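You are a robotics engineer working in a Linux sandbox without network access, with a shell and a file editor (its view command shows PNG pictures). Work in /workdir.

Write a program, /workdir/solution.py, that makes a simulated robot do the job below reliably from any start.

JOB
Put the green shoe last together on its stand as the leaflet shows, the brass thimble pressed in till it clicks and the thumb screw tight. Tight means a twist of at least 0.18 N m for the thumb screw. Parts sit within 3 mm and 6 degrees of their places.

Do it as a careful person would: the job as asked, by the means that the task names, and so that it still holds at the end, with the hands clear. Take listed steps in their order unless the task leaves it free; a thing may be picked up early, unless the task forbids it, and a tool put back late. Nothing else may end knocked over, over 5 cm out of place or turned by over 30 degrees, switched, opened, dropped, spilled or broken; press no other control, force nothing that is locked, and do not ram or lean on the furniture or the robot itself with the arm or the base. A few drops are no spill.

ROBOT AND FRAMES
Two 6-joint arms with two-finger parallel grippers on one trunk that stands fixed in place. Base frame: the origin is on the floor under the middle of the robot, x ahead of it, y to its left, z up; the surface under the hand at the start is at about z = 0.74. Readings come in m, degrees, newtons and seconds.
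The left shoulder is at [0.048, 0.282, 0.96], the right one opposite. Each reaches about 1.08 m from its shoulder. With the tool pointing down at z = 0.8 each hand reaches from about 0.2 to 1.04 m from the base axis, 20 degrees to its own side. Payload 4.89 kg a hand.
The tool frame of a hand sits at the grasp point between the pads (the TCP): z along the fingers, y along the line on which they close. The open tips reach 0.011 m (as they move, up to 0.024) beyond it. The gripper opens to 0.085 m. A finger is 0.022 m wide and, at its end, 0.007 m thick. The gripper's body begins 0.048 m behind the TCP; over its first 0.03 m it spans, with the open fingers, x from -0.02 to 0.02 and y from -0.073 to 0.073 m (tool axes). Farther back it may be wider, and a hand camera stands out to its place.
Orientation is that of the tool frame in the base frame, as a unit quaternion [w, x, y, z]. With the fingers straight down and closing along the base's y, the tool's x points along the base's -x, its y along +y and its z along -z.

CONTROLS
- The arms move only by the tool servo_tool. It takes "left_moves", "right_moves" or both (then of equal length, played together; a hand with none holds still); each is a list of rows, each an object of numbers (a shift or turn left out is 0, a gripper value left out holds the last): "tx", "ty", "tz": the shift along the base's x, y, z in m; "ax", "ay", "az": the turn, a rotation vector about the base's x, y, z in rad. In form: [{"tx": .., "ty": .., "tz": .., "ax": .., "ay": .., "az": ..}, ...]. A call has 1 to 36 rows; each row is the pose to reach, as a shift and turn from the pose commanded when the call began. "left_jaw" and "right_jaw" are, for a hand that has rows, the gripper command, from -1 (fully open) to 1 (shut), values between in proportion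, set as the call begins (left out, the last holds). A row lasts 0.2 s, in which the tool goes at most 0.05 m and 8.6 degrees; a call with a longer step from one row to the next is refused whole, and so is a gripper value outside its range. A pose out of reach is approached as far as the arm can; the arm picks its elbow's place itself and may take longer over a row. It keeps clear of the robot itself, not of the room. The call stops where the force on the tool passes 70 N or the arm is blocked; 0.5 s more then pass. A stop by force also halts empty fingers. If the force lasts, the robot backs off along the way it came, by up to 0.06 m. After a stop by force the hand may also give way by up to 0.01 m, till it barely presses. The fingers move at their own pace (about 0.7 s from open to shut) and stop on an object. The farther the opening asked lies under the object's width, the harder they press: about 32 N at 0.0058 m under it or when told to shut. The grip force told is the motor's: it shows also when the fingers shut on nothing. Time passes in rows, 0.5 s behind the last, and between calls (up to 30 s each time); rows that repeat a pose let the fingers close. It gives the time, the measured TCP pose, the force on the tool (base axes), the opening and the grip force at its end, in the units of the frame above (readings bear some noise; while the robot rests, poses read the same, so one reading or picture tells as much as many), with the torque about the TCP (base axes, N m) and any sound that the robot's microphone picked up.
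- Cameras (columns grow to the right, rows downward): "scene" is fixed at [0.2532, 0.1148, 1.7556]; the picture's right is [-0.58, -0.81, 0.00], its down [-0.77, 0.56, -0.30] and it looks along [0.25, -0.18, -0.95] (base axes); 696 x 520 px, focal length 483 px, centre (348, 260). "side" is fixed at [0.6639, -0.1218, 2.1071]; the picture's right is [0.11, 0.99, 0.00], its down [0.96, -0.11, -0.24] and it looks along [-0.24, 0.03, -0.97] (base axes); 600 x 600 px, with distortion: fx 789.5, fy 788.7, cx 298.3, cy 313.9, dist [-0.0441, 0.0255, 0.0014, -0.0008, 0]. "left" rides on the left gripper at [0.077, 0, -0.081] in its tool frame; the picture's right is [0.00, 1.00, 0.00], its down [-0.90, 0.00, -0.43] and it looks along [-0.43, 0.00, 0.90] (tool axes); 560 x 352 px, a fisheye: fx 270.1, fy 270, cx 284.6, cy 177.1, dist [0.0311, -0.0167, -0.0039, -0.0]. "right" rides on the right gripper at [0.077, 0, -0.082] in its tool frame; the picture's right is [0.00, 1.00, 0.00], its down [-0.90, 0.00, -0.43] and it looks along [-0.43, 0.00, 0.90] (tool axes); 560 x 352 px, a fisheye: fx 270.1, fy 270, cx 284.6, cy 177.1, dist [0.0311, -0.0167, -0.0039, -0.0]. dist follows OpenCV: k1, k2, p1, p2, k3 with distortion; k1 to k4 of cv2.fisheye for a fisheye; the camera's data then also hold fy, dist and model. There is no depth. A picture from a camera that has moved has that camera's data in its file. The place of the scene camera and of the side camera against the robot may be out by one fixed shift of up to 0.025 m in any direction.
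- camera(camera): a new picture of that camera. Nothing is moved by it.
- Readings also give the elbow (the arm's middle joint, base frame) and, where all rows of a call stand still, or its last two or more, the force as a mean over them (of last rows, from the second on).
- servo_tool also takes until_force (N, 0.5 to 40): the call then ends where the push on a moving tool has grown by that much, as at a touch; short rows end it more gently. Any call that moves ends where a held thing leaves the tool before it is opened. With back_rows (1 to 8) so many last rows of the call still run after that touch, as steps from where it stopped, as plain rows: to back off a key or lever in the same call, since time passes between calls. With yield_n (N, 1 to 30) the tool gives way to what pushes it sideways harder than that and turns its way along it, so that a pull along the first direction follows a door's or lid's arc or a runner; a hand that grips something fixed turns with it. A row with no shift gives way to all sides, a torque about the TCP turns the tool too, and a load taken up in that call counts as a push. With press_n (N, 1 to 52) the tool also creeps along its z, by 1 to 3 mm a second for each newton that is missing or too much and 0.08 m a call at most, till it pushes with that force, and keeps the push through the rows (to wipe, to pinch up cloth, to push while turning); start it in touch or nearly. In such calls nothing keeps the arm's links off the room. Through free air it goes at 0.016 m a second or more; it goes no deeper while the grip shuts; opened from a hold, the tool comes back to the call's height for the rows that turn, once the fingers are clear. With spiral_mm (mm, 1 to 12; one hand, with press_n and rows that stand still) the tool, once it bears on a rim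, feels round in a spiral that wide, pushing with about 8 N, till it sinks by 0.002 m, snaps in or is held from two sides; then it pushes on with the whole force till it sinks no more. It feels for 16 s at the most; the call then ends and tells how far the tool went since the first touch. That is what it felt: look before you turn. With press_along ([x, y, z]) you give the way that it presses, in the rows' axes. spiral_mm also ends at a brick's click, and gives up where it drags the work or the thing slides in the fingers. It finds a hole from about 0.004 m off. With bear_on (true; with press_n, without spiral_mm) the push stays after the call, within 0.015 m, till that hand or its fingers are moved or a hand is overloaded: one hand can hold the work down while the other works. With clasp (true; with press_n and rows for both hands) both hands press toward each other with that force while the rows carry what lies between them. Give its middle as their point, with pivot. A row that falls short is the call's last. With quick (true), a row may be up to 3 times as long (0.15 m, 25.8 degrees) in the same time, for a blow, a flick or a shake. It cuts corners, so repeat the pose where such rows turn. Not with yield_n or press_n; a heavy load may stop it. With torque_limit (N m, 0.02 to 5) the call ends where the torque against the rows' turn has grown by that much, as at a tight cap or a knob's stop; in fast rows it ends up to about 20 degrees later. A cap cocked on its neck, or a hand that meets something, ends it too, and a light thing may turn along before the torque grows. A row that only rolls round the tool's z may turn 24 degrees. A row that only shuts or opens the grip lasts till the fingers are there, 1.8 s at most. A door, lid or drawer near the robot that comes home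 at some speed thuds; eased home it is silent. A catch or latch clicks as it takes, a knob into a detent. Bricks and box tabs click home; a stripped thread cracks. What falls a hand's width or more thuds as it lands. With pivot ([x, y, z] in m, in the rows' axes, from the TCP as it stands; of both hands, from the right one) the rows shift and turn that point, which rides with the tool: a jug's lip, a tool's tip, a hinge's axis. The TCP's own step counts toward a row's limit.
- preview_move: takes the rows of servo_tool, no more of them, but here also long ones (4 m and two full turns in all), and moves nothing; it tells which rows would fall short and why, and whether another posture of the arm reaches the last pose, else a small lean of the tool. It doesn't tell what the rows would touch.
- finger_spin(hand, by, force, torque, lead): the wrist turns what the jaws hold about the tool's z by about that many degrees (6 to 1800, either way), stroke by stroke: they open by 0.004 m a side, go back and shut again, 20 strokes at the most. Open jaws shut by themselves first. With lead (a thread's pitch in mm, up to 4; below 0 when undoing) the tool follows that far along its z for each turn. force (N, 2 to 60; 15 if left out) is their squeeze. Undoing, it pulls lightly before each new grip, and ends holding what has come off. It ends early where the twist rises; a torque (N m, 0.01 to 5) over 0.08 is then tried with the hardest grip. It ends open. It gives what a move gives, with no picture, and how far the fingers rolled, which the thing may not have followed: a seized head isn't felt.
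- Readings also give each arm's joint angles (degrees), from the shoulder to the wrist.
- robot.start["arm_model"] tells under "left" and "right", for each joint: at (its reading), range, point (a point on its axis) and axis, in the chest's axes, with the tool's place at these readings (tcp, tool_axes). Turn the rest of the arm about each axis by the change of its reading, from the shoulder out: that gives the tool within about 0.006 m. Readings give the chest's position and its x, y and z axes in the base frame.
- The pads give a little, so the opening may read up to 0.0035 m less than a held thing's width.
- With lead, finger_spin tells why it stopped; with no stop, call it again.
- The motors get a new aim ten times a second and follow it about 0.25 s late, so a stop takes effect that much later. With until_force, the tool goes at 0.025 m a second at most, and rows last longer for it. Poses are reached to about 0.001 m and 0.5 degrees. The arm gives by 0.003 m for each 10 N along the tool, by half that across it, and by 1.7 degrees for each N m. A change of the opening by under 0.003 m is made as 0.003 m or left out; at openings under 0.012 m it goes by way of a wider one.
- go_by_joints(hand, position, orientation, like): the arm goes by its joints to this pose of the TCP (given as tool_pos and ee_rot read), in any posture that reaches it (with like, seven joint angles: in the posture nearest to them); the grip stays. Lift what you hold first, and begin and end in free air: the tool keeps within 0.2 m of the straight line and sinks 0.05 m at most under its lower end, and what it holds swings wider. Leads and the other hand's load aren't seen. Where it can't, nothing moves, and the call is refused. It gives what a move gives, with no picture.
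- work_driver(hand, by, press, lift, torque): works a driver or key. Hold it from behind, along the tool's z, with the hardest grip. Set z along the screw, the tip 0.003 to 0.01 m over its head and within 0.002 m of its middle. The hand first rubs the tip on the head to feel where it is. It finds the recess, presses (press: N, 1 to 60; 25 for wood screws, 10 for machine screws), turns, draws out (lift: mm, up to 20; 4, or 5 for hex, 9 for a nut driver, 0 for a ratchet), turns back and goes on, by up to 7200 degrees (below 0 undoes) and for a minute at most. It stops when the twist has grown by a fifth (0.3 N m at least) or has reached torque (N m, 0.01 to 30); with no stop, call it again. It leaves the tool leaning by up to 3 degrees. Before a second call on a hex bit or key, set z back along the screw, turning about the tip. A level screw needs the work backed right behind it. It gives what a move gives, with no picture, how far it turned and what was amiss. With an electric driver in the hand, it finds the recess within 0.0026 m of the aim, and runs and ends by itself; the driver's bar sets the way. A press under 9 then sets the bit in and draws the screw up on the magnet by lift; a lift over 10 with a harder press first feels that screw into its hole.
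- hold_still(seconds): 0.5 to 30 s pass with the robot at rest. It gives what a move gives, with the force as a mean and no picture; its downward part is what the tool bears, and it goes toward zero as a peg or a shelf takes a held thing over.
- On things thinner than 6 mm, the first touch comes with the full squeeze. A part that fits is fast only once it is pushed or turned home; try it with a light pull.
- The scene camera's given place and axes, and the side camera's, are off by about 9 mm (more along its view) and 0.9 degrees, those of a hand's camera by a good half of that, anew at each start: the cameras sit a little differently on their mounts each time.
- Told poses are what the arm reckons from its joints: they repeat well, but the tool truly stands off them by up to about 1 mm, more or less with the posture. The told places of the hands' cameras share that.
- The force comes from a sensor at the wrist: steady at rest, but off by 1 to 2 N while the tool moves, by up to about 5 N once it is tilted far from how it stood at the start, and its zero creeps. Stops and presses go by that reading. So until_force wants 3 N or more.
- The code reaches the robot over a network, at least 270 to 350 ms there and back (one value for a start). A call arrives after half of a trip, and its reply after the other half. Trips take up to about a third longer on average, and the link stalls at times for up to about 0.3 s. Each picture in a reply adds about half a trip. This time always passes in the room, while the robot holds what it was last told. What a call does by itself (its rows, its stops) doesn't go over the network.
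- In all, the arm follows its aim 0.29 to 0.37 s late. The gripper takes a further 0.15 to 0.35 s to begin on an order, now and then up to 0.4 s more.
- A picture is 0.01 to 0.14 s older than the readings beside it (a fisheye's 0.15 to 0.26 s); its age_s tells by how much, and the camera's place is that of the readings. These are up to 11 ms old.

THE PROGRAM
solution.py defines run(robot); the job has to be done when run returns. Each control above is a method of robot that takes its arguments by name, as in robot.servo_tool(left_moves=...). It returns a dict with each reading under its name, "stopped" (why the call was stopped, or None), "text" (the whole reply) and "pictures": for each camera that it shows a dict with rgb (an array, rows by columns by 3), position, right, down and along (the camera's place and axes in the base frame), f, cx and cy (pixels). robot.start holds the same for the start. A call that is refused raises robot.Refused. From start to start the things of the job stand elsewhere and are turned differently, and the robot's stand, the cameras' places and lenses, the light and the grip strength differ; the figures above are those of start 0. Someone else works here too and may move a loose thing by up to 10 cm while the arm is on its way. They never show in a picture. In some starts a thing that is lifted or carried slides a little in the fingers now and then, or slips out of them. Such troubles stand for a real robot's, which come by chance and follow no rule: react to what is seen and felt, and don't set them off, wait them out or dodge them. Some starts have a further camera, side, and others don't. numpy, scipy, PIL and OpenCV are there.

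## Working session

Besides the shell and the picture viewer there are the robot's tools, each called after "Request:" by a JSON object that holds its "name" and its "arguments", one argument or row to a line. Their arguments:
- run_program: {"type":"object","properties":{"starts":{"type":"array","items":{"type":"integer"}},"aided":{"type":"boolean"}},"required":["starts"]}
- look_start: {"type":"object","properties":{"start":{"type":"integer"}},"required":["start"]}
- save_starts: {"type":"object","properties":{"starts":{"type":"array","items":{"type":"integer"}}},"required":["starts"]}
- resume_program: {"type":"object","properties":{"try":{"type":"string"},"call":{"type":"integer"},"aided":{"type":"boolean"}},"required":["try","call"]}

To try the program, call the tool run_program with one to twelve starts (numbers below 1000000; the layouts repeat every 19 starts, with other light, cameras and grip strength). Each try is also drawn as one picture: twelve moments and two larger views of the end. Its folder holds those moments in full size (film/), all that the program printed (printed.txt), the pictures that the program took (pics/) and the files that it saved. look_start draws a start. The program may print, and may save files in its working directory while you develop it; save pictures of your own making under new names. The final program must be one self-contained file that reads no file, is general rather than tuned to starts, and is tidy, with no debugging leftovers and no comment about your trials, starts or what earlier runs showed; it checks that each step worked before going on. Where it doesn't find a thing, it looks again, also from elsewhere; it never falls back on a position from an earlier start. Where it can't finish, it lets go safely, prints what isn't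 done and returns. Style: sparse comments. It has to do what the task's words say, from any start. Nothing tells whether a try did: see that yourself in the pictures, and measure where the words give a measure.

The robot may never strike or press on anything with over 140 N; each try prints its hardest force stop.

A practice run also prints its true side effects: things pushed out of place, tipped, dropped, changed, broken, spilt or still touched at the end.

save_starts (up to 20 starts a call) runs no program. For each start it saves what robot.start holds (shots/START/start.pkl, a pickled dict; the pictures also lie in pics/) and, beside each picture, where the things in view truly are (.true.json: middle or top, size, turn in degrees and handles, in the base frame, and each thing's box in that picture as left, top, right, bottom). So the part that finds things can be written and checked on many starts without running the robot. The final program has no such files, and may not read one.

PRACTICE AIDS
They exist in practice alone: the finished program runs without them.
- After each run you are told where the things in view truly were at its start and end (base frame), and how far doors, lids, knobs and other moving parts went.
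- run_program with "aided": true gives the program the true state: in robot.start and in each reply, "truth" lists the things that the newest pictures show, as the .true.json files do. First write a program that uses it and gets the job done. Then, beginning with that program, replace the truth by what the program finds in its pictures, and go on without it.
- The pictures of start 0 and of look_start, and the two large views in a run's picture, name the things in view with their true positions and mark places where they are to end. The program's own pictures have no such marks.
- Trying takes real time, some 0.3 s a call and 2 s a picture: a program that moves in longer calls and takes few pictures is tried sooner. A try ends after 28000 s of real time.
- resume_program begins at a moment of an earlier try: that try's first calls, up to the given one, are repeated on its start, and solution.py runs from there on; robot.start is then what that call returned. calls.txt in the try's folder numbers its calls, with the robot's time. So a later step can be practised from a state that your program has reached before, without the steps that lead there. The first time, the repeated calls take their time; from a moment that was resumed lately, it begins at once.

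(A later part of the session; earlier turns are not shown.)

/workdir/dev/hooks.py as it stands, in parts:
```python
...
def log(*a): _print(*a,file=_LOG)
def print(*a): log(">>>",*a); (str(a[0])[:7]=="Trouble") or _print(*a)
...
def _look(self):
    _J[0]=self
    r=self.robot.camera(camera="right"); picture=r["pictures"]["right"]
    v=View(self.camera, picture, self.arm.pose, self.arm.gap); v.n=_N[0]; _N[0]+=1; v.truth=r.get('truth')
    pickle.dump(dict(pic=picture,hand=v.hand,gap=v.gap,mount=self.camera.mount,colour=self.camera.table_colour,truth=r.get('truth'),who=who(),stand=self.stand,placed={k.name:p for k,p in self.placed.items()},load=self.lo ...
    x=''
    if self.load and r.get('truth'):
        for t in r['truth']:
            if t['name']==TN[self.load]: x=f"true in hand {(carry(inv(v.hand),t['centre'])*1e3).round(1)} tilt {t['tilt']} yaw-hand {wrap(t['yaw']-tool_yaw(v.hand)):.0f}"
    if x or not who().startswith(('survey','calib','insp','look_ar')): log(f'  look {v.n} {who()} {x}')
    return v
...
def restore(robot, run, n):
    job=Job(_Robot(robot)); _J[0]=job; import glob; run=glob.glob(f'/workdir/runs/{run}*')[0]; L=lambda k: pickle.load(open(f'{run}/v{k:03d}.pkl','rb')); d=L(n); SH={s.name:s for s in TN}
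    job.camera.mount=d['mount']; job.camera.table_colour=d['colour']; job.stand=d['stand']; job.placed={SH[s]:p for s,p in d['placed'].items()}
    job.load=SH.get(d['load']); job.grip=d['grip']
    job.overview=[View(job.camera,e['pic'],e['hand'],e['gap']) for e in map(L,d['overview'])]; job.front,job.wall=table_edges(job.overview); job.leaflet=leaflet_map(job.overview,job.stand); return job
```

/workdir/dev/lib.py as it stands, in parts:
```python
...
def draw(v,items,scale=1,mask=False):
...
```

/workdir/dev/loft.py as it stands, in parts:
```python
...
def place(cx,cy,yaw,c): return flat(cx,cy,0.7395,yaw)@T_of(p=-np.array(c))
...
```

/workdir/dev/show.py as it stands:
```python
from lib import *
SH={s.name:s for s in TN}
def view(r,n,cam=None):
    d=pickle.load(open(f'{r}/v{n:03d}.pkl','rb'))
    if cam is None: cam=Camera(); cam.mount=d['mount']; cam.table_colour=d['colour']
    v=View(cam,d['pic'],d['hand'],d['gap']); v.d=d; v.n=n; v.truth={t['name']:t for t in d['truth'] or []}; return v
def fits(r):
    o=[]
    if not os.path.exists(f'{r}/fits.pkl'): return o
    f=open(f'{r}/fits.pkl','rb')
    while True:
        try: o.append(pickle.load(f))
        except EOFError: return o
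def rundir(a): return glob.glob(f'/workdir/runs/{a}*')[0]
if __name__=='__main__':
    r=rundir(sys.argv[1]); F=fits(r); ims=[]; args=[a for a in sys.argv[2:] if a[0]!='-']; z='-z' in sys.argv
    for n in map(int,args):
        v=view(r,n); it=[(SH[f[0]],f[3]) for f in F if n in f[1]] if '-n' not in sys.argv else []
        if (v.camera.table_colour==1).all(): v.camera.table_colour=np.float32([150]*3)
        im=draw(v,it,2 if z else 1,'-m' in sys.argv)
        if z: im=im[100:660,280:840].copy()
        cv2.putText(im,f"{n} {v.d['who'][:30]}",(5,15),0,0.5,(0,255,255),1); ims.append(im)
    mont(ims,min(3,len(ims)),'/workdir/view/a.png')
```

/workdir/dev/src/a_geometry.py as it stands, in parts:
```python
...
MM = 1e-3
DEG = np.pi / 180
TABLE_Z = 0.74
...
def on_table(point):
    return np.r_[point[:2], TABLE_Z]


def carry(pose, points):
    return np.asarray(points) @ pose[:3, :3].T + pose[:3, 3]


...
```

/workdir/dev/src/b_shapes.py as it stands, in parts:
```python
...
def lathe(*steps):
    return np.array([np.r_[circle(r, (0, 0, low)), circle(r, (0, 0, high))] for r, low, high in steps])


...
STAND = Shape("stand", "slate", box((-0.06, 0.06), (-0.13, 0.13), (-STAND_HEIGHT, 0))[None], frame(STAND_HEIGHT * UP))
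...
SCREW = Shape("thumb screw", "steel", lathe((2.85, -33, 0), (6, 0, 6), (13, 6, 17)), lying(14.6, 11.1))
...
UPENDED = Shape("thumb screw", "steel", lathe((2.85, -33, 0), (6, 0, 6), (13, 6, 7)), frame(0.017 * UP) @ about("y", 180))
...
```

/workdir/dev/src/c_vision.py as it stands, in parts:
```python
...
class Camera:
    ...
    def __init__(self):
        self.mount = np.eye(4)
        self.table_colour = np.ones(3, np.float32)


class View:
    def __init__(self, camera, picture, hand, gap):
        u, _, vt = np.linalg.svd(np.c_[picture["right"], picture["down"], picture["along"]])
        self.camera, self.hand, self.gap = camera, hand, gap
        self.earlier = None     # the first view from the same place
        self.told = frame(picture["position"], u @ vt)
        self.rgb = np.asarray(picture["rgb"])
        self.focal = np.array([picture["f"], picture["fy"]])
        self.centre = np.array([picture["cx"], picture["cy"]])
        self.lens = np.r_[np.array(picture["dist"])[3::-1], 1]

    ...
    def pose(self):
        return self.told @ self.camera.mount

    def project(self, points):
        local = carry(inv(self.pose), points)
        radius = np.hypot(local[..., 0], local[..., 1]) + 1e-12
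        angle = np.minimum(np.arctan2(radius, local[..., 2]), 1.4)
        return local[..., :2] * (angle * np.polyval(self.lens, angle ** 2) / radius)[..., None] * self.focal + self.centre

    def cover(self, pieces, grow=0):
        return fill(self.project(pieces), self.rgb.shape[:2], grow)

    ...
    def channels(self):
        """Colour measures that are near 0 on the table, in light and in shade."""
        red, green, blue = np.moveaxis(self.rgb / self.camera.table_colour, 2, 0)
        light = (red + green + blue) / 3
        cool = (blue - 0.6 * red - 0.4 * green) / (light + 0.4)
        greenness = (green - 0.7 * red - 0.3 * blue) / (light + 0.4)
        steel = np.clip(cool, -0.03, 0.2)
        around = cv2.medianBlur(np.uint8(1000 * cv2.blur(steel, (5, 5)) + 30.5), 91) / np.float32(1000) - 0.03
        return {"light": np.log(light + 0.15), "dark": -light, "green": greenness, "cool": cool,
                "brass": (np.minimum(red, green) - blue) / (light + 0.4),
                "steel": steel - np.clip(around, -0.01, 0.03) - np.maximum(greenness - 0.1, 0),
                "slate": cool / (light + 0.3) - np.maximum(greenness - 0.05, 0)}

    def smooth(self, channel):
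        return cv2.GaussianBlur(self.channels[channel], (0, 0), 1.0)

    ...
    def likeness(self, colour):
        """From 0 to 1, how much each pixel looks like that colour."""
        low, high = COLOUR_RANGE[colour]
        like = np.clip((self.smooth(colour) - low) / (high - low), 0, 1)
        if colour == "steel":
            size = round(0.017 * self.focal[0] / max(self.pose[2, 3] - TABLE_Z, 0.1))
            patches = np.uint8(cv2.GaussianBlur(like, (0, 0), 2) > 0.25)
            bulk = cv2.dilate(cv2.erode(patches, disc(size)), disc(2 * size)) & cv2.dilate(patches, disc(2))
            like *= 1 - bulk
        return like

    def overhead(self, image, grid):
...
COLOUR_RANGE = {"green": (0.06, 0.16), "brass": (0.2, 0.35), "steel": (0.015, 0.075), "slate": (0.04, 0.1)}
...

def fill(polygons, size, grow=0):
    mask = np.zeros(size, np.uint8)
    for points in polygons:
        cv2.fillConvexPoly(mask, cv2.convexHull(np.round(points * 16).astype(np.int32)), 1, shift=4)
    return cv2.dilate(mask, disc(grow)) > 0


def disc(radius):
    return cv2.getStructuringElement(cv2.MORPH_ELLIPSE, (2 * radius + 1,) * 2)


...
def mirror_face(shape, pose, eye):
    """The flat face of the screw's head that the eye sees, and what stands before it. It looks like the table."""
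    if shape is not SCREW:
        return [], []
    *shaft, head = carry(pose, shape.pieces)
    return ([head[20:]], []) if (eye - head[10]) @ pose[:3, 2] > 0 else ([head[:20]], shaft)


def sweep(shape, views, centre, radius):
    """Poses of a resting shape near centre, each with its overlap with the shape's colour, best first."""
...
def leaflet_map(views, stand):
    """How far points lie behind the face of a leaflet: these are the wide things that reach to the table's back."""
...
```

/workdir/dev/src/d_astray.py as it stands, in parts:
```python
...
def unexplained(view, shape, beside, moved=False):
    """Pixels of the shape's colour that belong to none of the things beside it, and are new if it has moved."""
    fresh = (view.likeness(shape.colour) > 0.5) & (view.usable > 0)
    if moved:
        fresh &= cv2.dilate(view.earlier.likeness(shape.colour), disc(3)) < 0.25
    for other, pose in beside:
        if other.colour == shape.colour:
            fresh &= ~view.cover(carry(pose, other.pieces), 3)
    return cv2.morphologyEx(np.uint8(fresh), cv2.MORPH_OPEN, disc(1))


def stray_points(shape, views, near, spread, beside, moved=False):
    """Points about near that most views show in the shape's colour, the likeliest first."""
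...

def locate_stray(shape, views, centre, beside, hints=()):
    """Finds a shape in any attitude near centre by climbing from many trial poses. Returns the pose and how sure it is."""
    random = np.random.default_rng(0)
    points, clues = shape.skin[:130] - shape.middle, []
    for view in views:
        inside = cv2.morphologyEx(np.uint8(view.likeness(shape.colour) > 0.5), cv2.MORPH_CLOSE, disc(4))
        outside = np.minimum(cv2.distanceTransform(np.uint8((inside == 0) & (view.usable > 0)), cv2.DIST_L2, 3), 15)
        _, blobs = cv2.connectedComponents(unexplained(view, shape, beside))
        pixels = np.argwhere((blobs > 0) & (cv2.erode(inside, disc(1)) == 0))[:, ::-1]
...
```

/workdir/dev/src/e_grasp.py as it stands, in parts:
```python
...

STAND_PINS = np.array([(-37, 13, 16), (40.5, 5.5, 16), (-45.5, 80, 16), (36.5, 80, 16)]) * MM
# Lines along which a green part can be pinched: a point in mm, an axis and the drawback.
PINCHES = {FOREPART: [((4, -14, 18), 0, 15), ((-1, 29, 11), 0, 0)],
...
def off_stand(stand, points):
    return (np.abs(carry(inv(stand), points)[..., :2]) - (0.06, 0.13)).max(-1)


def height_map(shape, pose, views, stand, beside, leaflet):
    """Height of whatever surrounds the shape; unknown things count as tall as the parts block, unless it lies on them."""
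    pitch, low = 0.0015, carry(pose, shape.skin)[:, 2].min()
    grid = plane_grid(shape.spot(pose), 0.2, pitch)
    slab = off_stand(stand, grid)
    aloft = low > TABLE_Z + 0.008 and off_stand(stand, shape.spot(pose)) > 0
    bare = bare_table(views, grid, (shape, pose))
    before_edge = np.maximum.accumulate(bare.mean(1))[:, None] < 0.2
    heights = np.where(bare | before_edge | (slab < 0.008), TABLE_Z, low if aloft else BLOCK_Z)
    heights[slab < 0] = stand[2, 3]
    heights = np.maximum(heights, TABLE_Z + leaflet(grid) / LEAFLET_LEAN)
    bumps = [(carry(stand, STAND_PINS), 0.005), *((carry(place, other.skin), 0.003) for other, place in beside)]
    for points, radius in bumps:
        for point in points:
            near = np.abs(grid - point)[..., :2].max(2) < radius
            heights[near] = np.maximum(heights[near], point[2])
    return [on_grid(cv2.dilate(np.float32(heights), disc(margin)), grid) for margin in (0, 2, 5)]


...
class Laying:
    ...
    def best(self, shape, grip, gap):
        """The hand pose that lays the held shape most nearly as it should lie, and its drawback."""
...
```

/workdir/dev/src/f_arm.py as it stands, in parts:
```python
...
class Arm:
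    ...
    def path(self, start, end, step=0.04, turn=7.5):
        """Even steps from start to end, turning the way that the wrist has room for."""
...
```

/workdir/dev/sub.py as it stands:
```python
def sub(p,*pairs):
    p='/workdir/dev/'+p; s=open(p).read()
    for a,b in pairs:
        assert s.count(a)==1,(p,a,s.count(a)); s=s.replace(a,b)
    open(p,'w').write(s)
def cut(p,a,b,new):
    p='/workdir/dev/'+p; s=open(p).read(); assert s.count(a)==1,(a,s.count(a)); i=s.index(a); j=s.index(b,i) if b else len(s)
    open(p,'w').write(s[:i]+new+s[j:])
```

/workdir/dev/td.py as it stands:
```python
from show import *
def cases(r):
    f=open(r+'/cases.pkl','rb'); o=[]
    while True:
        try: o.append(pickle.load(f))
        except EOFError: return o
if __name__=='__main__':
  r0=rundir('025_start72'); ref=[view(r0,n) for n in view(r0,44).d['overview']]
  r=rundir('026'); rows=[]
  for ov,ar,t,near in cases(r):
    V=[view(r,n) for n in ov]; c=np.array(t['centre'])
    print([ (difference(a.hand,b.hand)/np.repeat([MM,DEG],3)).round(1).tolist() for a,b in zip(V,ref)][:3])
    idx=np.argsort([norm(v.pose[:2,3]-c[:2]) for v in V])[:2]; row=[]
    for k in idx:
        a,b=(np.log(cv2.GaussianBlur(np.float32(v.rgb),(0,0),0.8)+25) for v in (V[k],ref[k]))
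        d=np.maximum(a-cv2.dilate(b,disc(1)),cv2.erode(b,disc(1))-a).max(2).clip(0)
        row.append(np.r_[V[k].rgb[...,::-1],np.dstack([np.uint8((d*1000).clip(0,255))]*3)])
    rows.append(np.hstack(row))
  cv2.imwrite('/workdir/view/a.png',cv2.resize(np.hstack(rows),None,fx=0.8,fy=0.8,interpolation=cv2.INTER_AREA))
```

View /workdir/view/a.png

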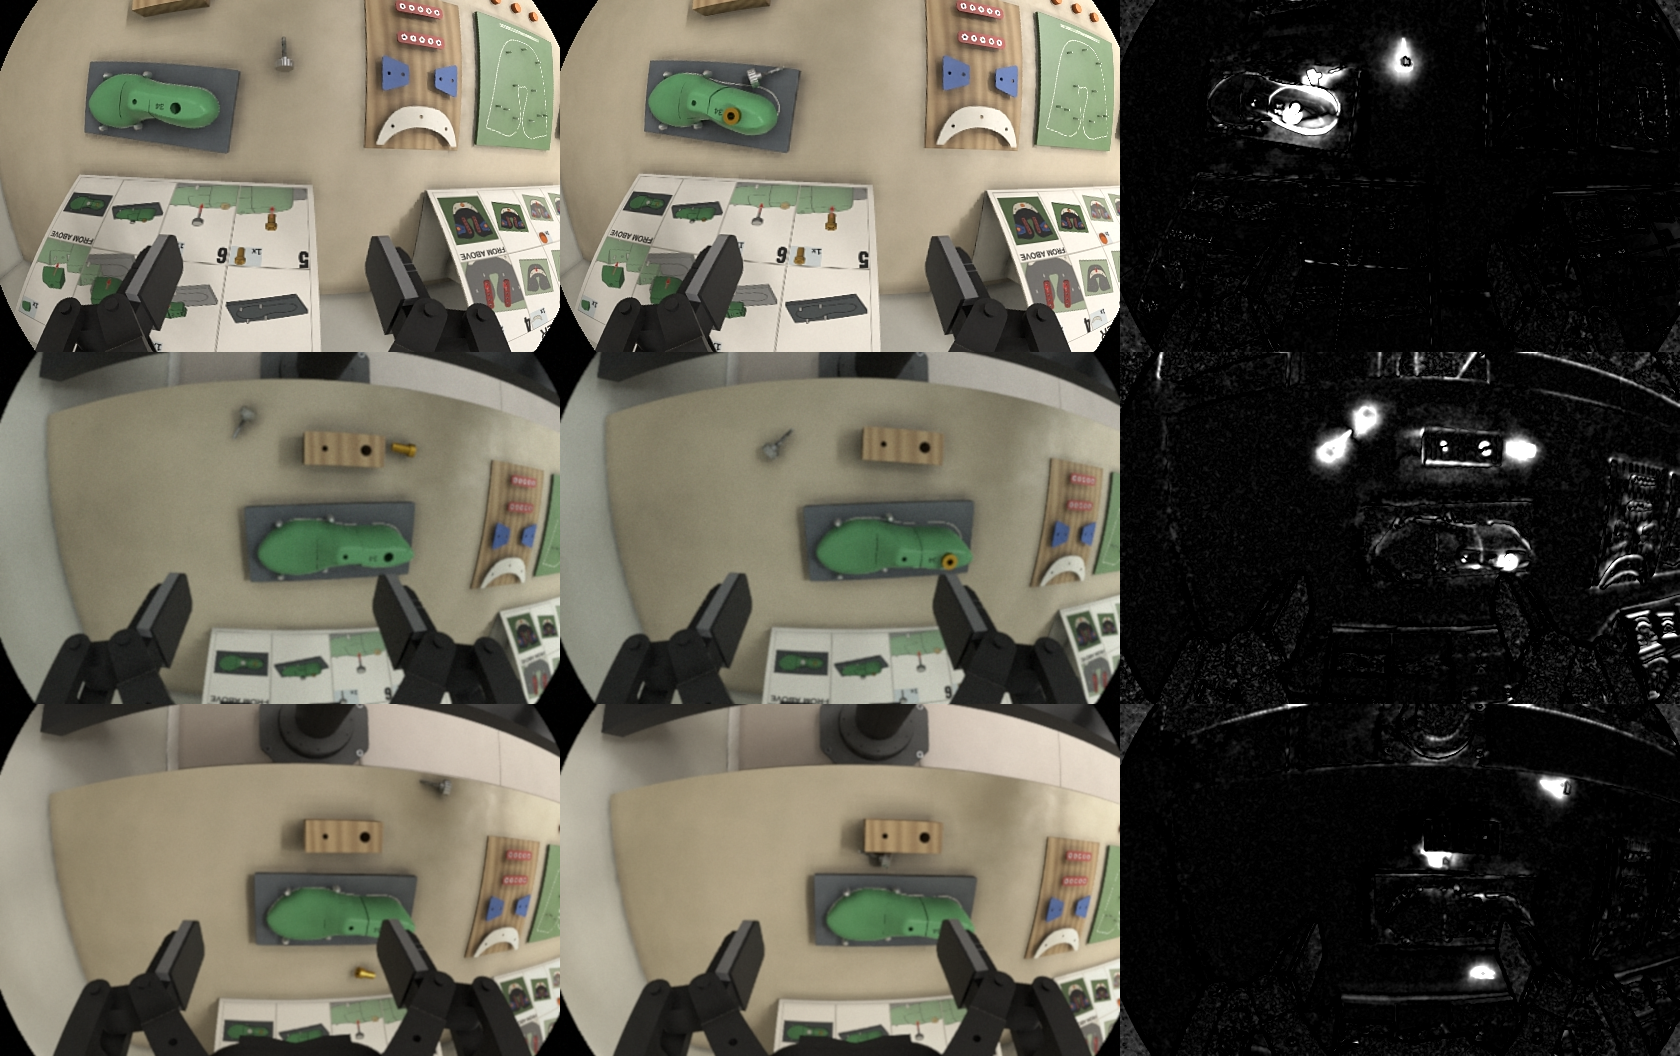

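```bash
cd /workdir/dev; cat > tg3.py <<'E'
from td import *
def crop(v,c,im,h=55):
    u=v.project(c[None])[0]; M=np.float32([[2,0,2*(h-u[0])],[0,2,2*(h-u[1])]])
    return cv2.warpAffine(im,M,(4*h,4*h),flags=cv2.INTER_CUBIC)
def allcases():
    o=[]
    for r in sorted(glob.glob('/workdir/runs/02[67]*')):
        if os.path.exists(r+'/cases.pkl'): o+=[(r,k,c) for k,c in enumerate(cases(r))]
    return o
if __name__=='__main__':
  rows=[]
  for s,k in ((76,1),(81,1),(80,0),(76,0),(84,0)):
    r=rundir(f'027_start{s}'); ov,ar,t,near,_=cases(r)[k]; c=np.array(t['centre'])
    V=[view(r,n) for n in ar]
    rows.append(np.hstack([crop(v,c,draw(v,[])) for v in V]+[crop(v,c,np.dstack([np.uint8(255*v.likeness('steel'))]*3)) for v in V[::2]]))
  cv2.imwrite('/workdir/view/a.png',np.vstack(rows))
E
python tg3.py
```

```text
(no output)
```

View /workdir/view/a.png

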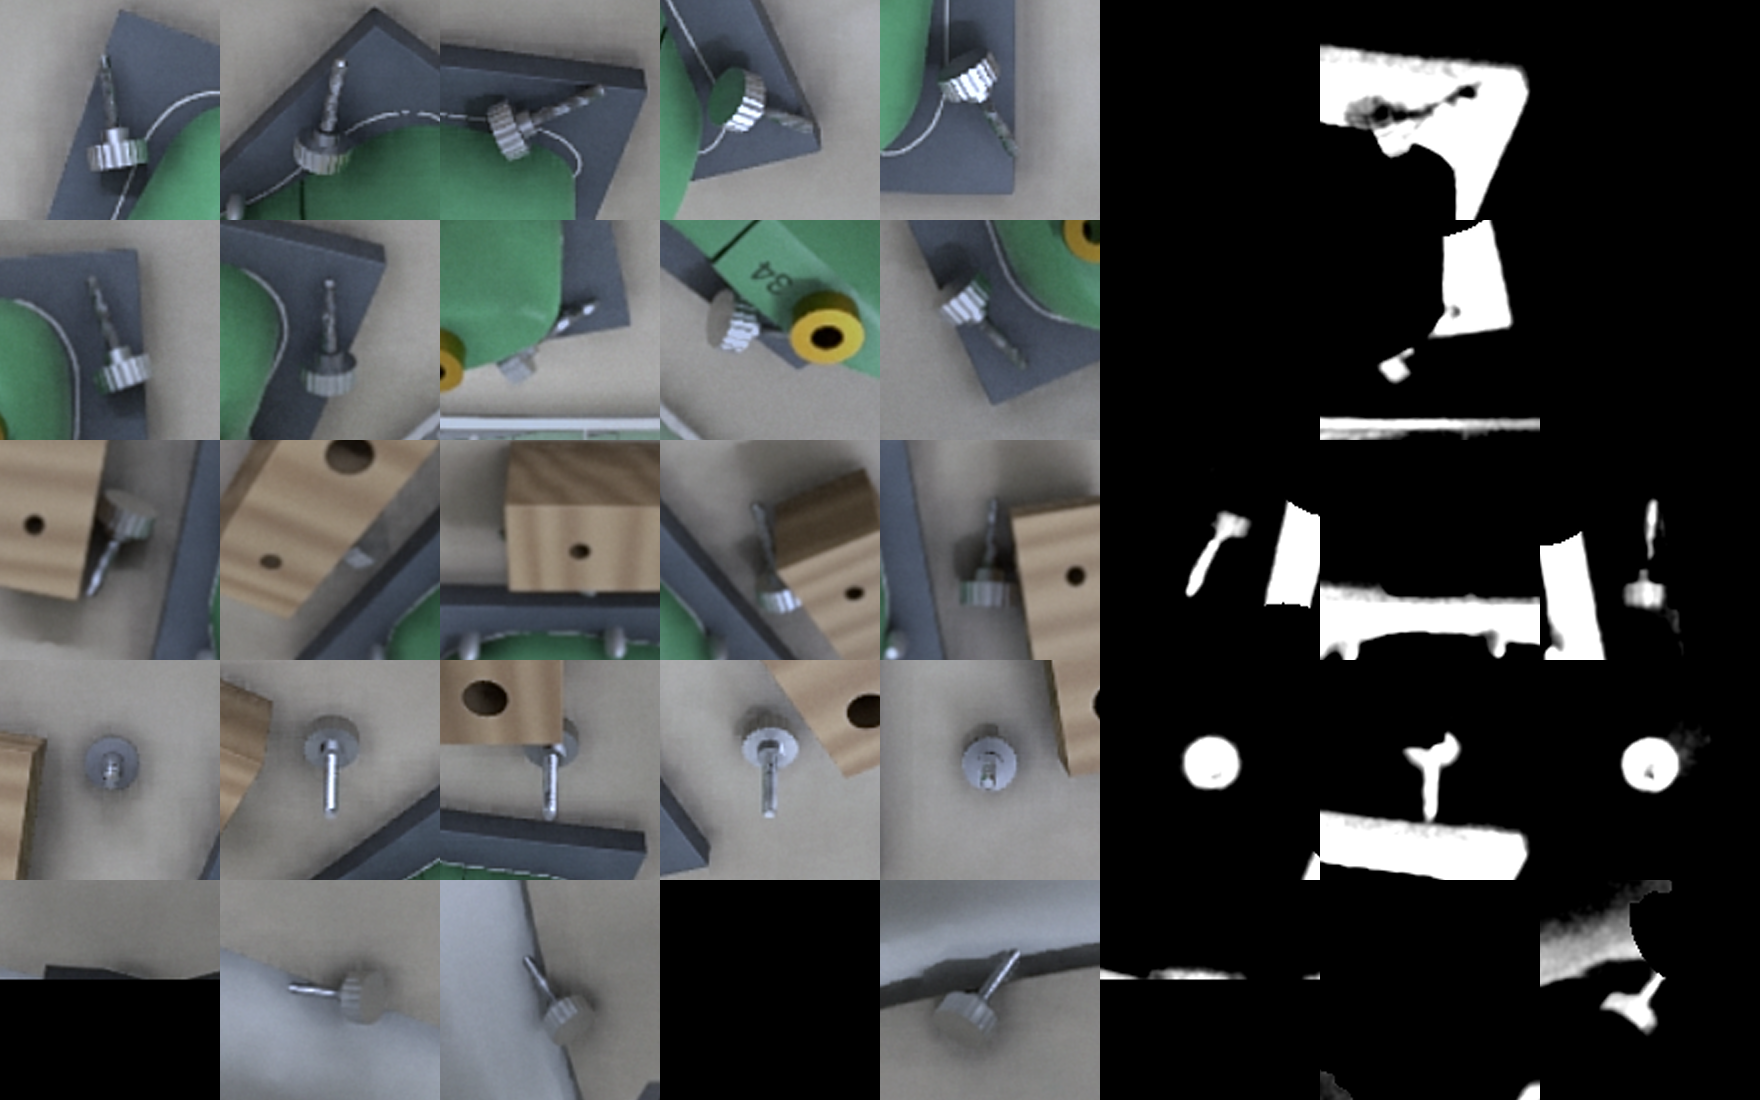

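```bash
cd /workdir/dev; cp -r src src_old4; cat > ed1.py <<'E'
from sub import *
sub('src/c_vision.py',
('''    def __init__(self, camera, picture, hand, gap):
        u, _, vt''','''    def __init__(self, camera, picture, hand, gap, stand):
        u, _, vt'''),
('''        self.camera, self.hand, self.gap = camera, hand, gap
''','''        self.camera, self.hand, self.gap, self.stand = camera, hand, gap, stand
'''),
('''        low, high = COLOUR_RANGE[colour]
        like = np.clip((self.smooth(colour) - low) / (high - low), 0, 1)
        if colour == "steel":
            size = round(0.017 * self.focal[0] / max(self.pose[2, 3] - TABLE_Z, 0.1))
            patches = np.uint8(cv2.GaussianBlur(like, (0, 0), 2) > 0.25)
            bulk = cv2.dilate(cv2.erode(patches, disc(size)), disc(2 * size)) & cv2.dilate(patches, disc(2))
            like *= 1 - bulk
        return like
''','''        return self.steel if colour == "steel" else ramp(self.smooth(colour), *COLOUR_RANGE[colour])

    @cached_property
    def steel(self):
        """The screw is bluer than the table, though not in bulk as the wall is, and brighter than the stand."""
        stand = carry(self.stand, STAND.pieces)
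        like = ramp(self.smooth("steel"), *COLOUR_RANGE["steel"]) * ~self.cover(stand, 2)
        size = round(0.017 * self.focal[0] / max(self.pose[2, 3] - TABLE_Z, 0.1))
        patches = np.uint8(cv2.GaussianBlur(like, (0, 0), 2) > 0.25)
        like *= 1 - (cv2.dilate(cv2.erode(patches, disc(size)), disc(2 * size)) & cv2.dilate(patches, disc(2)))
        coloured = cv2.dilate(np.uint8(self.likeness("green") + self.likeness("brass") > 0.5), disc(1))
        slab = (cv2.erode(np.uint8(self.cover(stand)), disc(2)) * (1 - coloured) * self.usable) > 0
        if slab.any():
            light = cv2.medianBlur(self.channels["light"], 5)
            like[slab] = ramp(light[slab] - np.percentile(light[slab], 60), 0.05, 0.17)
        return like * ~self.cover(carry(self.stand, STAND_PINS), 2)

    @cached_property
    def changed(self):
        """Pixels that differ from the first view from the same place."""
        now, then = (np.log(cv2.GaussianBlur(np.float32(view.rgb), (0, 0), 0.8) + 25) for view in (self, self.earlier))
        now -= np.median(now - then, (0, 1))
        change = np.maximum(now - cv2.dilate(then, disc(1)), cv2.erode(then, disc(1)) - now).max(2)
        return cv2.dilate(cv2.medianBlur(change, 3), disc(2)) > 0.08
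'''),
('''def fill(polygons''','''def ramp(values, low, high):
    return np.clip((values - low) / (high - low), 0, 1)


def fill(polygons'''))
sub('src/d_astray.py',('''        fresh &= cv2.dilate(view.earlier.likeness(shape.colour), disc(3)) < 0.25
''','''        fresh &= view.changed
'''))
sub('src/e_grasp.py',('''STAND_PINS = np.array([(-37, 13, 16), (40.5, 5.5, 16), (-45.5, 80, 16), (36.5, 80, 16)]) * MM
''',''),
('''    bumps = [(carry(stand, STAND_PINS), 0.005), *((carry(place, other.skin), 0.003) for other, place in beside)]
    for points, radius in bumps:
        for point in points:
            near = np.abs(grid - point)[..., :2].max(2) < radius
            heights[near] = np.maximum(heights[near], point[2])
''','''    for point in np.concatenate([*carry(stand, STAND_PINS), *(carry(place, other.skin) for other, place in beside)]):
        near = np.abs(grid - point)[..., :2].max(2) < 0.003
        heights[near] = np.maximum(heights[near], point[2])
'''))
sub('src/b_shapes.py',('''PLUGS =''','''STAND_PINS = lathe((4, 0, 16)) + np.array([[(-37, 13, 0)], [(40.5, 5.5, 0)], [(-45.5, 80, 0)], [(36.5, 80, 0)]]) * MM
PLUGS ='''))
sub('src/g_job.py',('View(self.camera, picture, self.arm.pose, self.arm.gap)','View(self.camera, picture, self.arm.pose, self.arm.gap, self.stand)'))
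sub('hooks.py',('self.arm.pose, self.arm.gap); v.n','self.arm.pose, self.arm.gap, self.stand); v.n'),("e['hand'],e['gap'])","e['hand'],e['gap'],job.stand)"))
sub('show.py',("d['hand'],d['gap'])","d['hand'],d['gap'],d['stand'])"))
E
python ed1.py; python tg3.py
```

```text
(no output)
```

View /workdir/view/a.png

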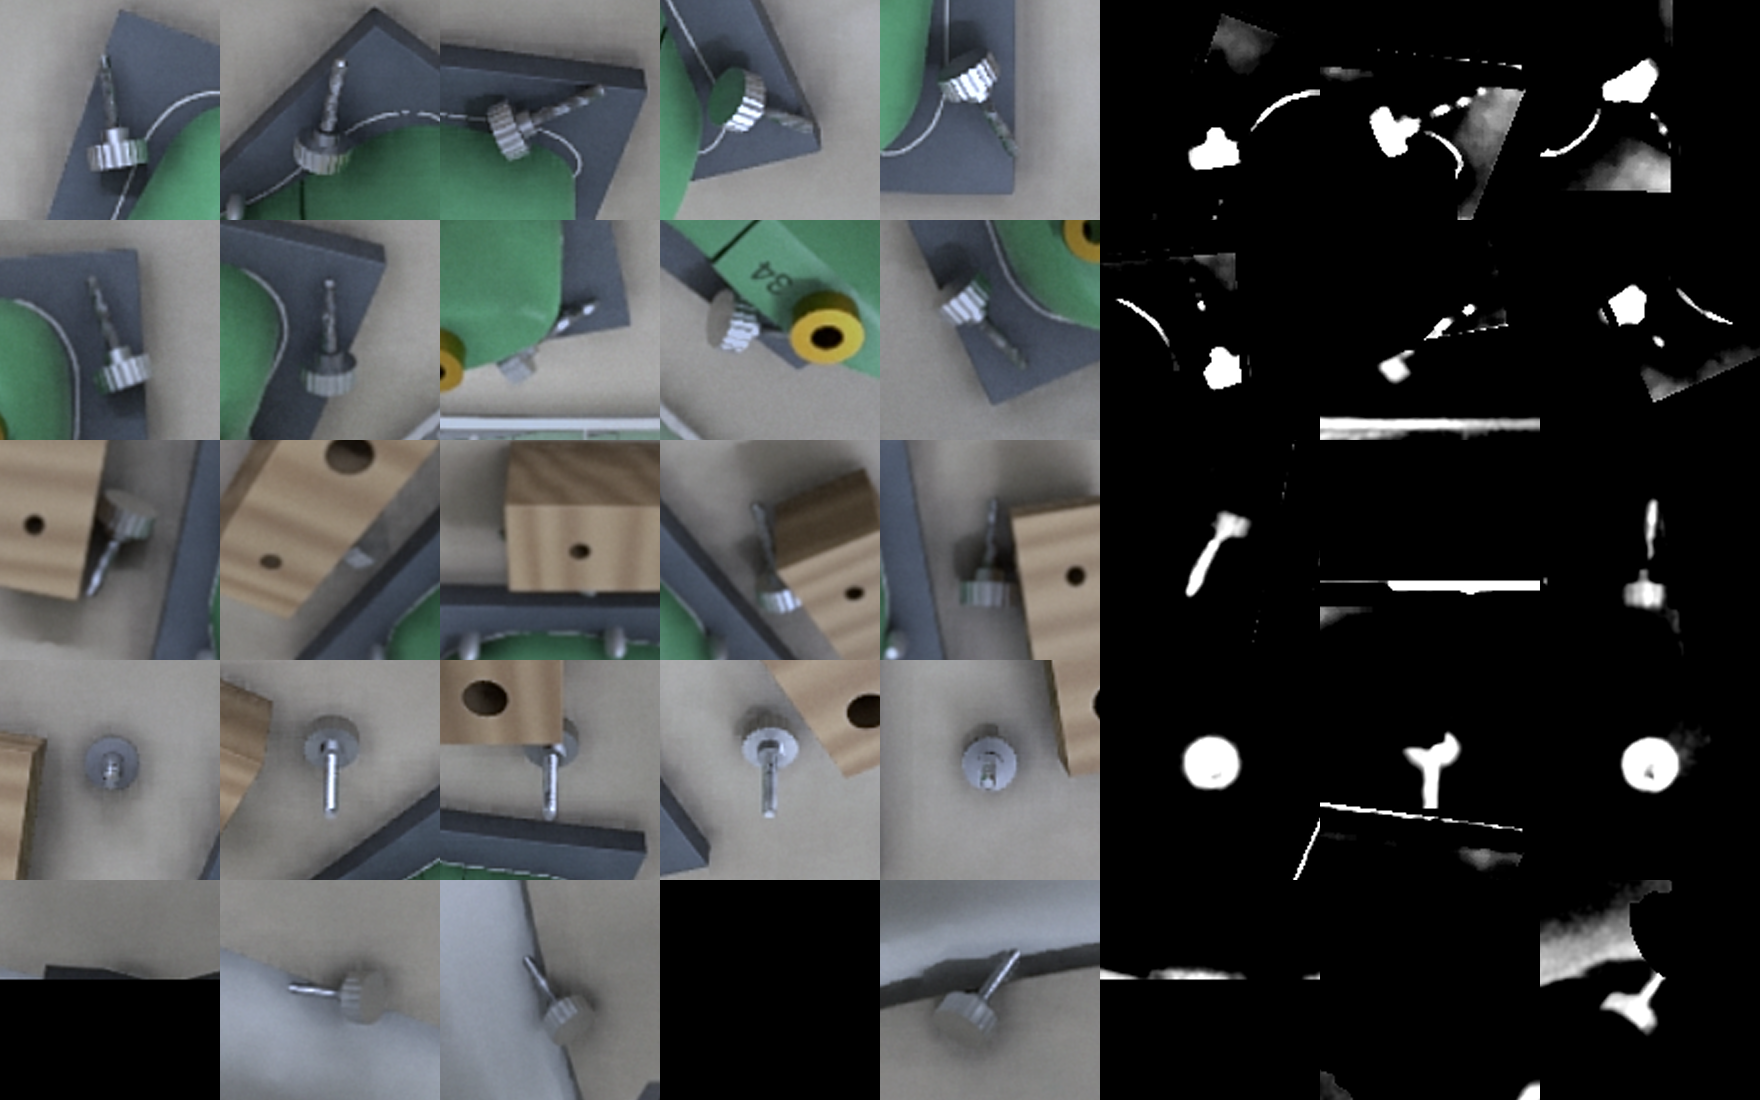

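```bash
cd /workdir/dev; cat > tg4.py <<'E'
from tg3 import *
def g(x,lo,hi): return np.dstack([np.uint8(255*ramp(x,lo,hi))]*3)
rows=[]
for s,k,idx in ((76,1,(0,2,4)),(81,1,(0,1,4))):
    r=rundir(f'027_start{s}'); ov,ar,t,near,_=cases(r)[k]; c=np.array(t['centre'])
    for i in idx:
        v=view(r,ar[i]); rgb=cv2.GaussianBlur(v.rgb/v.camera.table_colour,(0,0),0.8)+0.03
        hue=np.log(rgb[...,2]/rgb[...,0]); L=v.channels['light']
        top=cv2.erode(np.uint8(v.cover(carry(v.stand,STAND.pieces))),disc(3))*(v.likeness('green')<.1)*v.usable>0
        h0=np.median(hue[top]); print(s,i,h0,np.percentile(hue[top],[10,90]),np.percentile(L[top],[10,50,90]))
        gx=cv2.GaussianBlur(np.abs(cv2.Laplacian(cv2.GaussianBlur(L,(0,0),0.8),cv2.CV_32F)),(0,0),1.5)
        rows.append([crop(v,c,x) for x in (draw(v,[]),g(hue,h0,0),g(L-np.median(L[top]),0,0.5),g(gx,0,0.06))])
cv2.imwrite('/workdir/view/a.png',np.vstack([np.hstack(rows[i]+rows[i+3]) for i in range(3)]))
E
python tg4.py
```

```text
76 0 0.284185 [0.1884 0.3008] [-0.5365 -0.3163 -0.2044]
76 2 0.26564708 [0.182  0.3019] [-0.759  -0.5074 -0.3371]
76 4 0.27470678 [0.1859 0.2924] [-0.6412 -0.3333 -0.1584]
81 0 0.26683787 [0.1805 0.2862] [-0.6332 -0.414  -0.2866]
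81 1 0.2536558 [0.1762 0.2786] [-0.6611 -0.4649 -0.3039]
81 4 0.257748 [0.1742 0.2808] [-0.7191 -0.4203 -0.2586]
```

View /workdir/view/a.png

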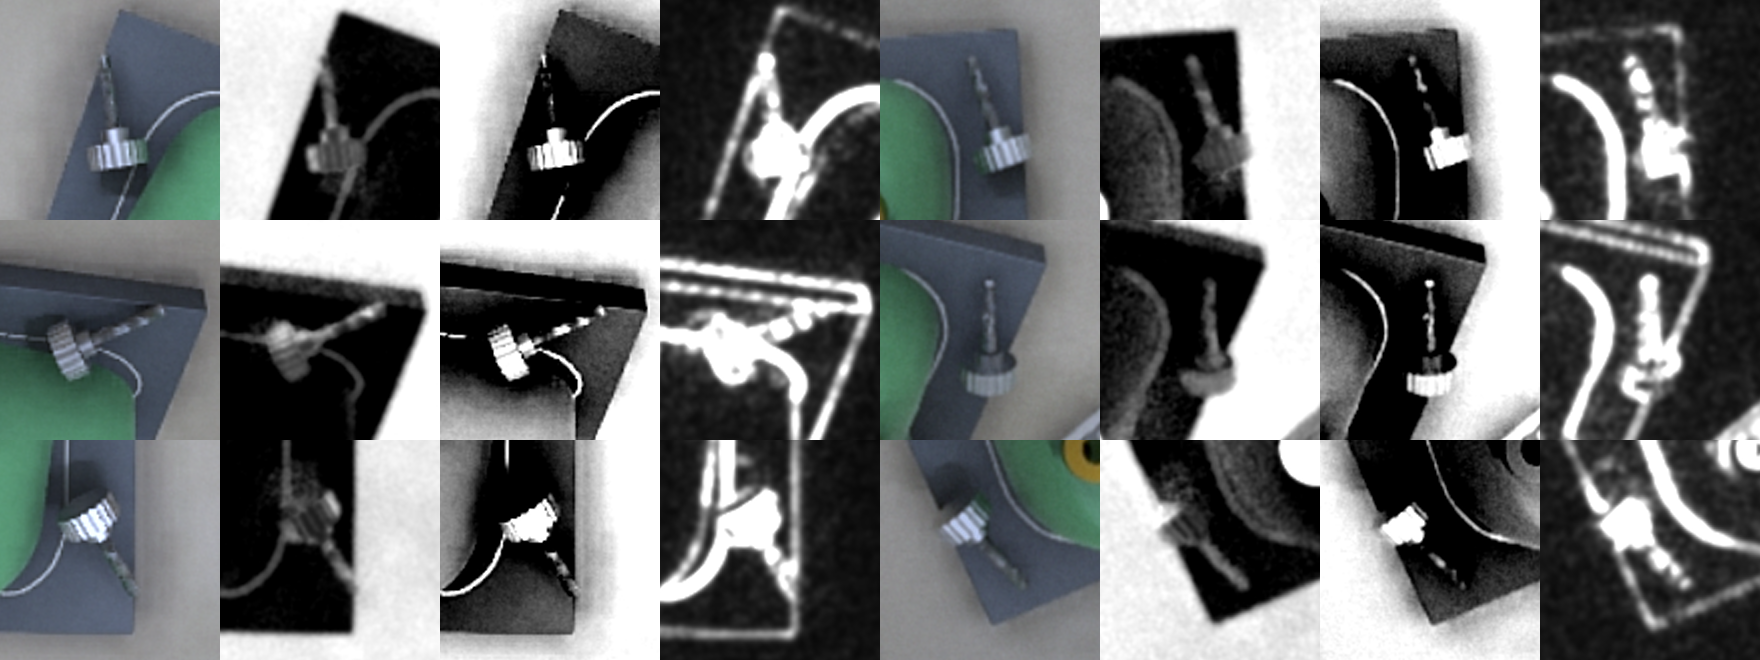

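```bash
cd /workdir/dev; cat > ed2.py <<'E'
from sub import *
sub('src/c_vision.py',
('''"""The screw is bluer than the table, though not in bulk as the wall is, and brighter than the stand."""''',
 '''"""The screw is bluer than the table, though not in bulk as the wall is, and less blue than the stand."""'''),
('''        coloured = cv2.dilate(np.uint8(self.likeness("green") + self.likeness("brass") > 0.5), disc(1))
        slab = (cv2.erode(np.uint8(self.cover(stand)), disc(2)) * (1 - coloured) * self.usable) > 0
        if slab.any():
            light = cv2.medianBlur(self.channels["light"], 5)
            like[slab] = ramp(light[slab] - np.percentile(light[slab], 60), 0.05, 0.17)
''','''        hue = self.smooth("hue")
        slab = cv2.erode(np.uint8(self.cover(stand[:, 1::2]) & (self.smooth("green") < 0.05)), disc(2)) * self.usable > 0
        if slab.any():
            like[slab] = cv2.medianBlur(ramp(np.median(hue[slab]) - hue, 0.035, 0.07) * (hue > 0.02), 5)[slab]
'''),
('''"green": greenness, "cool": cool,
''','''"green": greenness, "cool": cool,
                "hue": np.log((blue + 0.03) / (red + 0.03)),
'''))
E
python ed2.py; python tg3.py
```

```text
(no output)
```

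View /workdir/view/a.png

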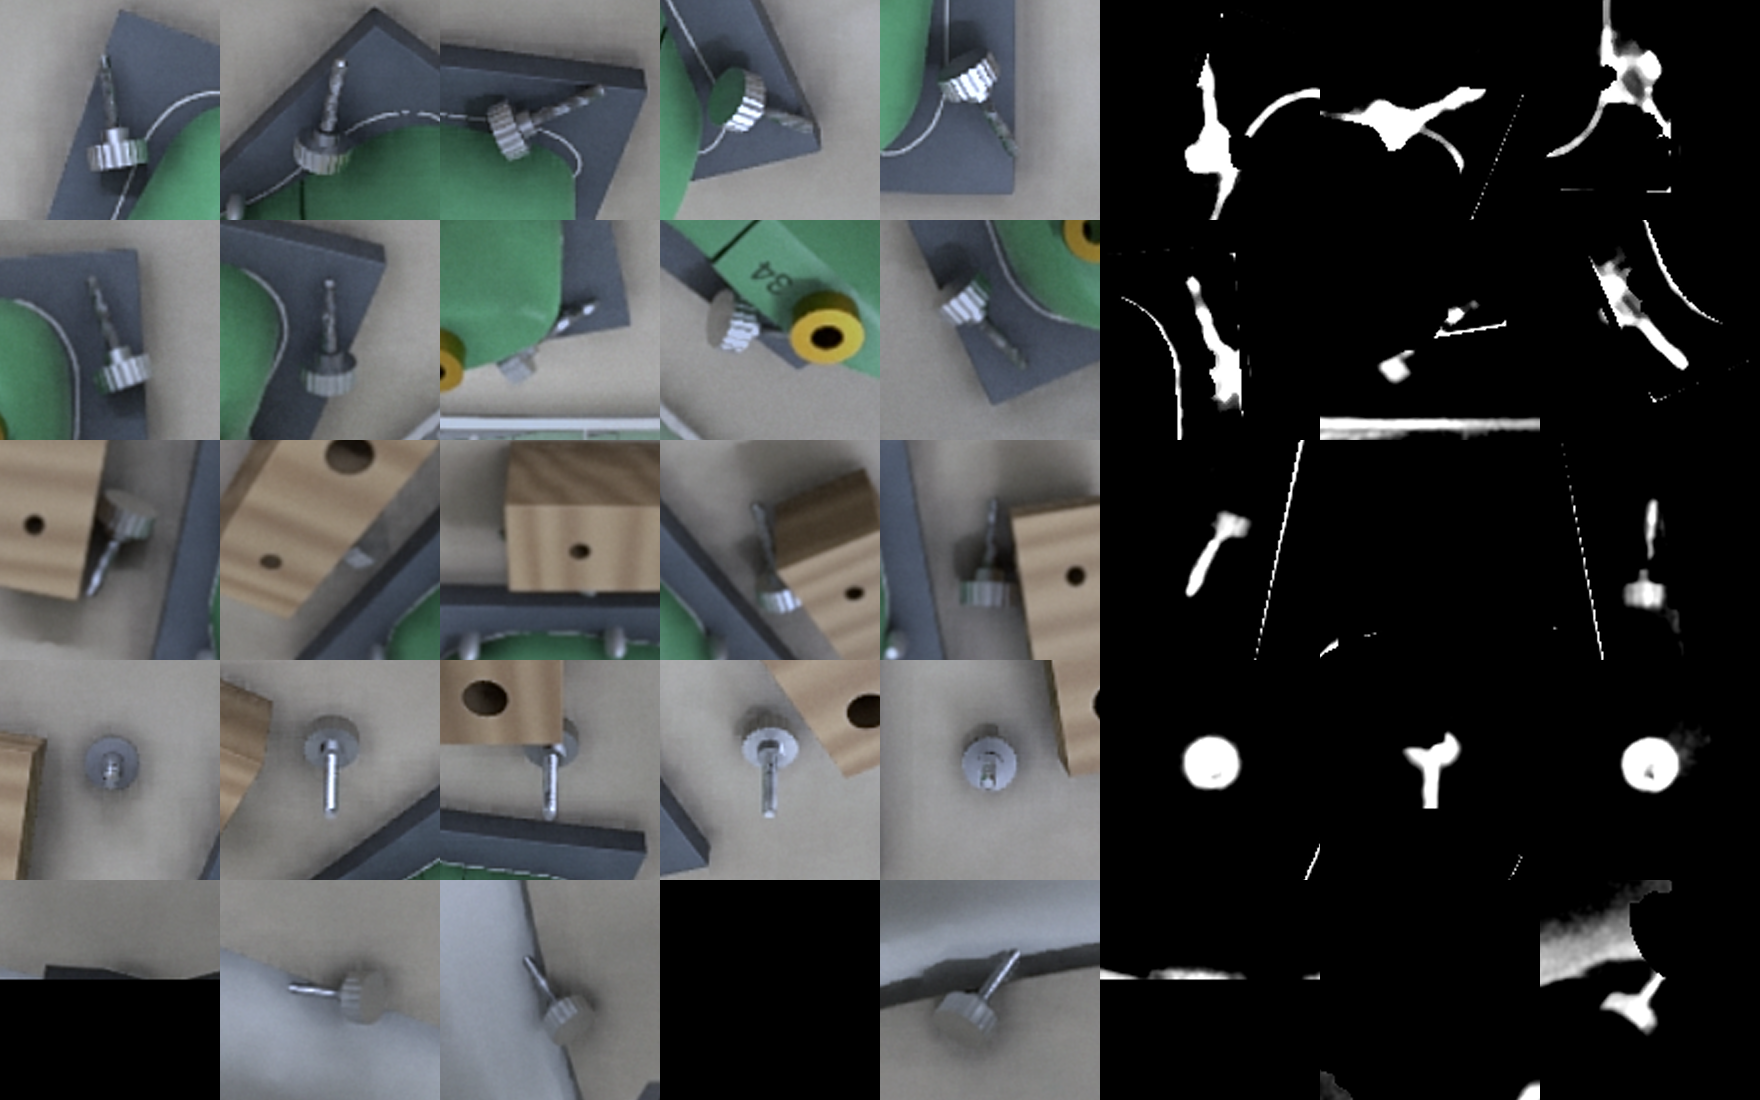

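```bash
cd /workdir/dev; cat > ed3.py <<'E'
from sub import *
sub('src/c_vision.py',
('''~self.cover(stand, 2)''','''~self.cover(stand, 3)'''),
('''disc(2)) * self.usable > 0
        if slab.any():
            like[slab] = cv2.medianBlur(ramp(np.median(hue[slab]) - hue, 0.035, 0.07) * (hue > 0.02), 5)[slab]
''','''disc(2)) * self.usable > 0
        if slab.any():
            paler = ramp(np.median(hue[slab]) - hue, 0.035, 0.07) * (hue > 0.02) * slab
            like += cv2.morphologyEx(paler, cv2.MORPH_OPEN, disc(2))
'''))
s=open('src/d_astray.py').read()
s=s.replace('''def locate_stray(''','''def agreement(shape, views, pose):
    """How well the shape covers the patch of its colour, in the three views that show it best."""
    pieces, shares = carry(pose, shape.pieces), []
    for view in views:
        like, (face, front) = view.likeness(shape.colour) * view.usable, mirror_face(shape, pose, view.pose[:3, 3])
        inside = view.cover(pieces) & ~view.cover(face) | view.cover(front)
        ring = view.cover(pieces, 12) & ~view.cover(pieces, 1)
        shares.append(like[inside].sum() / (inside.sum() + like[ring].sum() + 1))
    return np.mean(sorted(shares)[-3:])


def locate_stray(''')
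open('src/d_astray.py','w').write(s)
E
python ed3.py; cat > tg5.py <<'E'
from tg3 import *
for r,k,c in allcases():
    ov,ar,t,near=c[:4]; tc=np.array(t['centre']); cam=view(r,ov[0]).camera
    O=[view(r,n,cam) for n in ov]; d=O[0].d; st=d['stand']; others=[(SH[n],p) for n,p in d['placed'].items()]
    out=f"{r[-11:]}#{k} tilt {t['tilt']}"
    if len(c)>4:
        for v,n in zip(O,c[4]): v.earlier=view(r,n,cam)
        P=stray_points(SCREW,O,near,0.18,others,True); lf=leaflet_map(O,st)
        P=[p for p in P if lf(on_table(p))<0.005]
        out+=f" cands {[round(norm((p-tc)[:2])*1e3) for p in P[:5]]}"
    V=[view(r,n,cam) for n in ar]
    if not V: print(out,'no views'); continue
    C=stray_points(SCREW,V,tc,0.04,others)
    if not C: print(out,'no centre'); continue
    ce=C[0]; out+=f" centre {((ce-tc)*1e3).round()}"
    H=[('stray',SCREW,locate_stray(SCREW,V,ce,others)[0])]
    for z in (TABLE_Z,st[2,3]):
        for f,nm in ((SCREW,'lie'),(UPENDED,'up')):
            if z==TABLE_Z or off_stand(st,ce)<0.005: H.append((nm+('T' if z==TABLE_Z else 'S'),f,sweep(f,V,np.r_[ce[:2],z],0.02)[0][1]))
    print(out)
    print('     ',' | '.join(f"{nm} a={agreement(f,V,p):.2f} e={norm(carry(p,SCREW.middle)-tc)*1e3:.0f} t={np.arccos(np.clip(p[2,2],-1,1))/DEG:.0f}" for nm,f,p in H))
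E
time python tg5.py
```

```text
026_start72#0 tilt 76 centre [12.  8.  9.]Traceback (most recent call last):
  File "/workdir/dev/tg5.py", line 21, in <module>
    print('     ',' | '.join(f"{nm} a={agreement(f,V,p):.2f} e={norm(carry(p,SCREW.middle)-tc)*1e3:.0f} t={np.arccos(np.clip(p[2,2],-1,1))/DEG:.0f}" for nm,f,p in H))
                  ~~~~~~~~~~^^^^^^^^^^^^^^^^^^^^^^^^^^^^^^^^^^^^^^^^^^^^^^^^^^^^^^^^^^^^^^^^^^^^^^^^^^^^^^^^^^^^^^^^^^^^^^^^^^^^^^^^^^^^^^^^^^^^^^^^^^^^^^^^^^^^^^^^^
  File "/workdir/dev/tg5.py", line 21, in <genexpr>
    print('     ',' | '.join(f"{nm} a={agreement(f,V,p):.2f} e={norm(carry(p,SCREW.middle)-tc)*1e3:.0f} t={np.arccos(np.clip(p[2,2],-1,1))/DEG:.0f}" for nm,f,p in H))
                                       ~~~~~~~~~^^^^^^^
  File "<string>", line 663, in agreement
  File "<string>", line 255, in cover
  File "<string>", line 249, in project
  File "<string>", line 70, in carry
ValueError: matmul: Input operand 1 has a mismatch in its core dimension 0, with gufunc signature (n?,k),(k,m?)->(n?,m?) (size 3 is different from 0)

real	0m4.311s
user	0m4.354s
sys	0m0.108s
```

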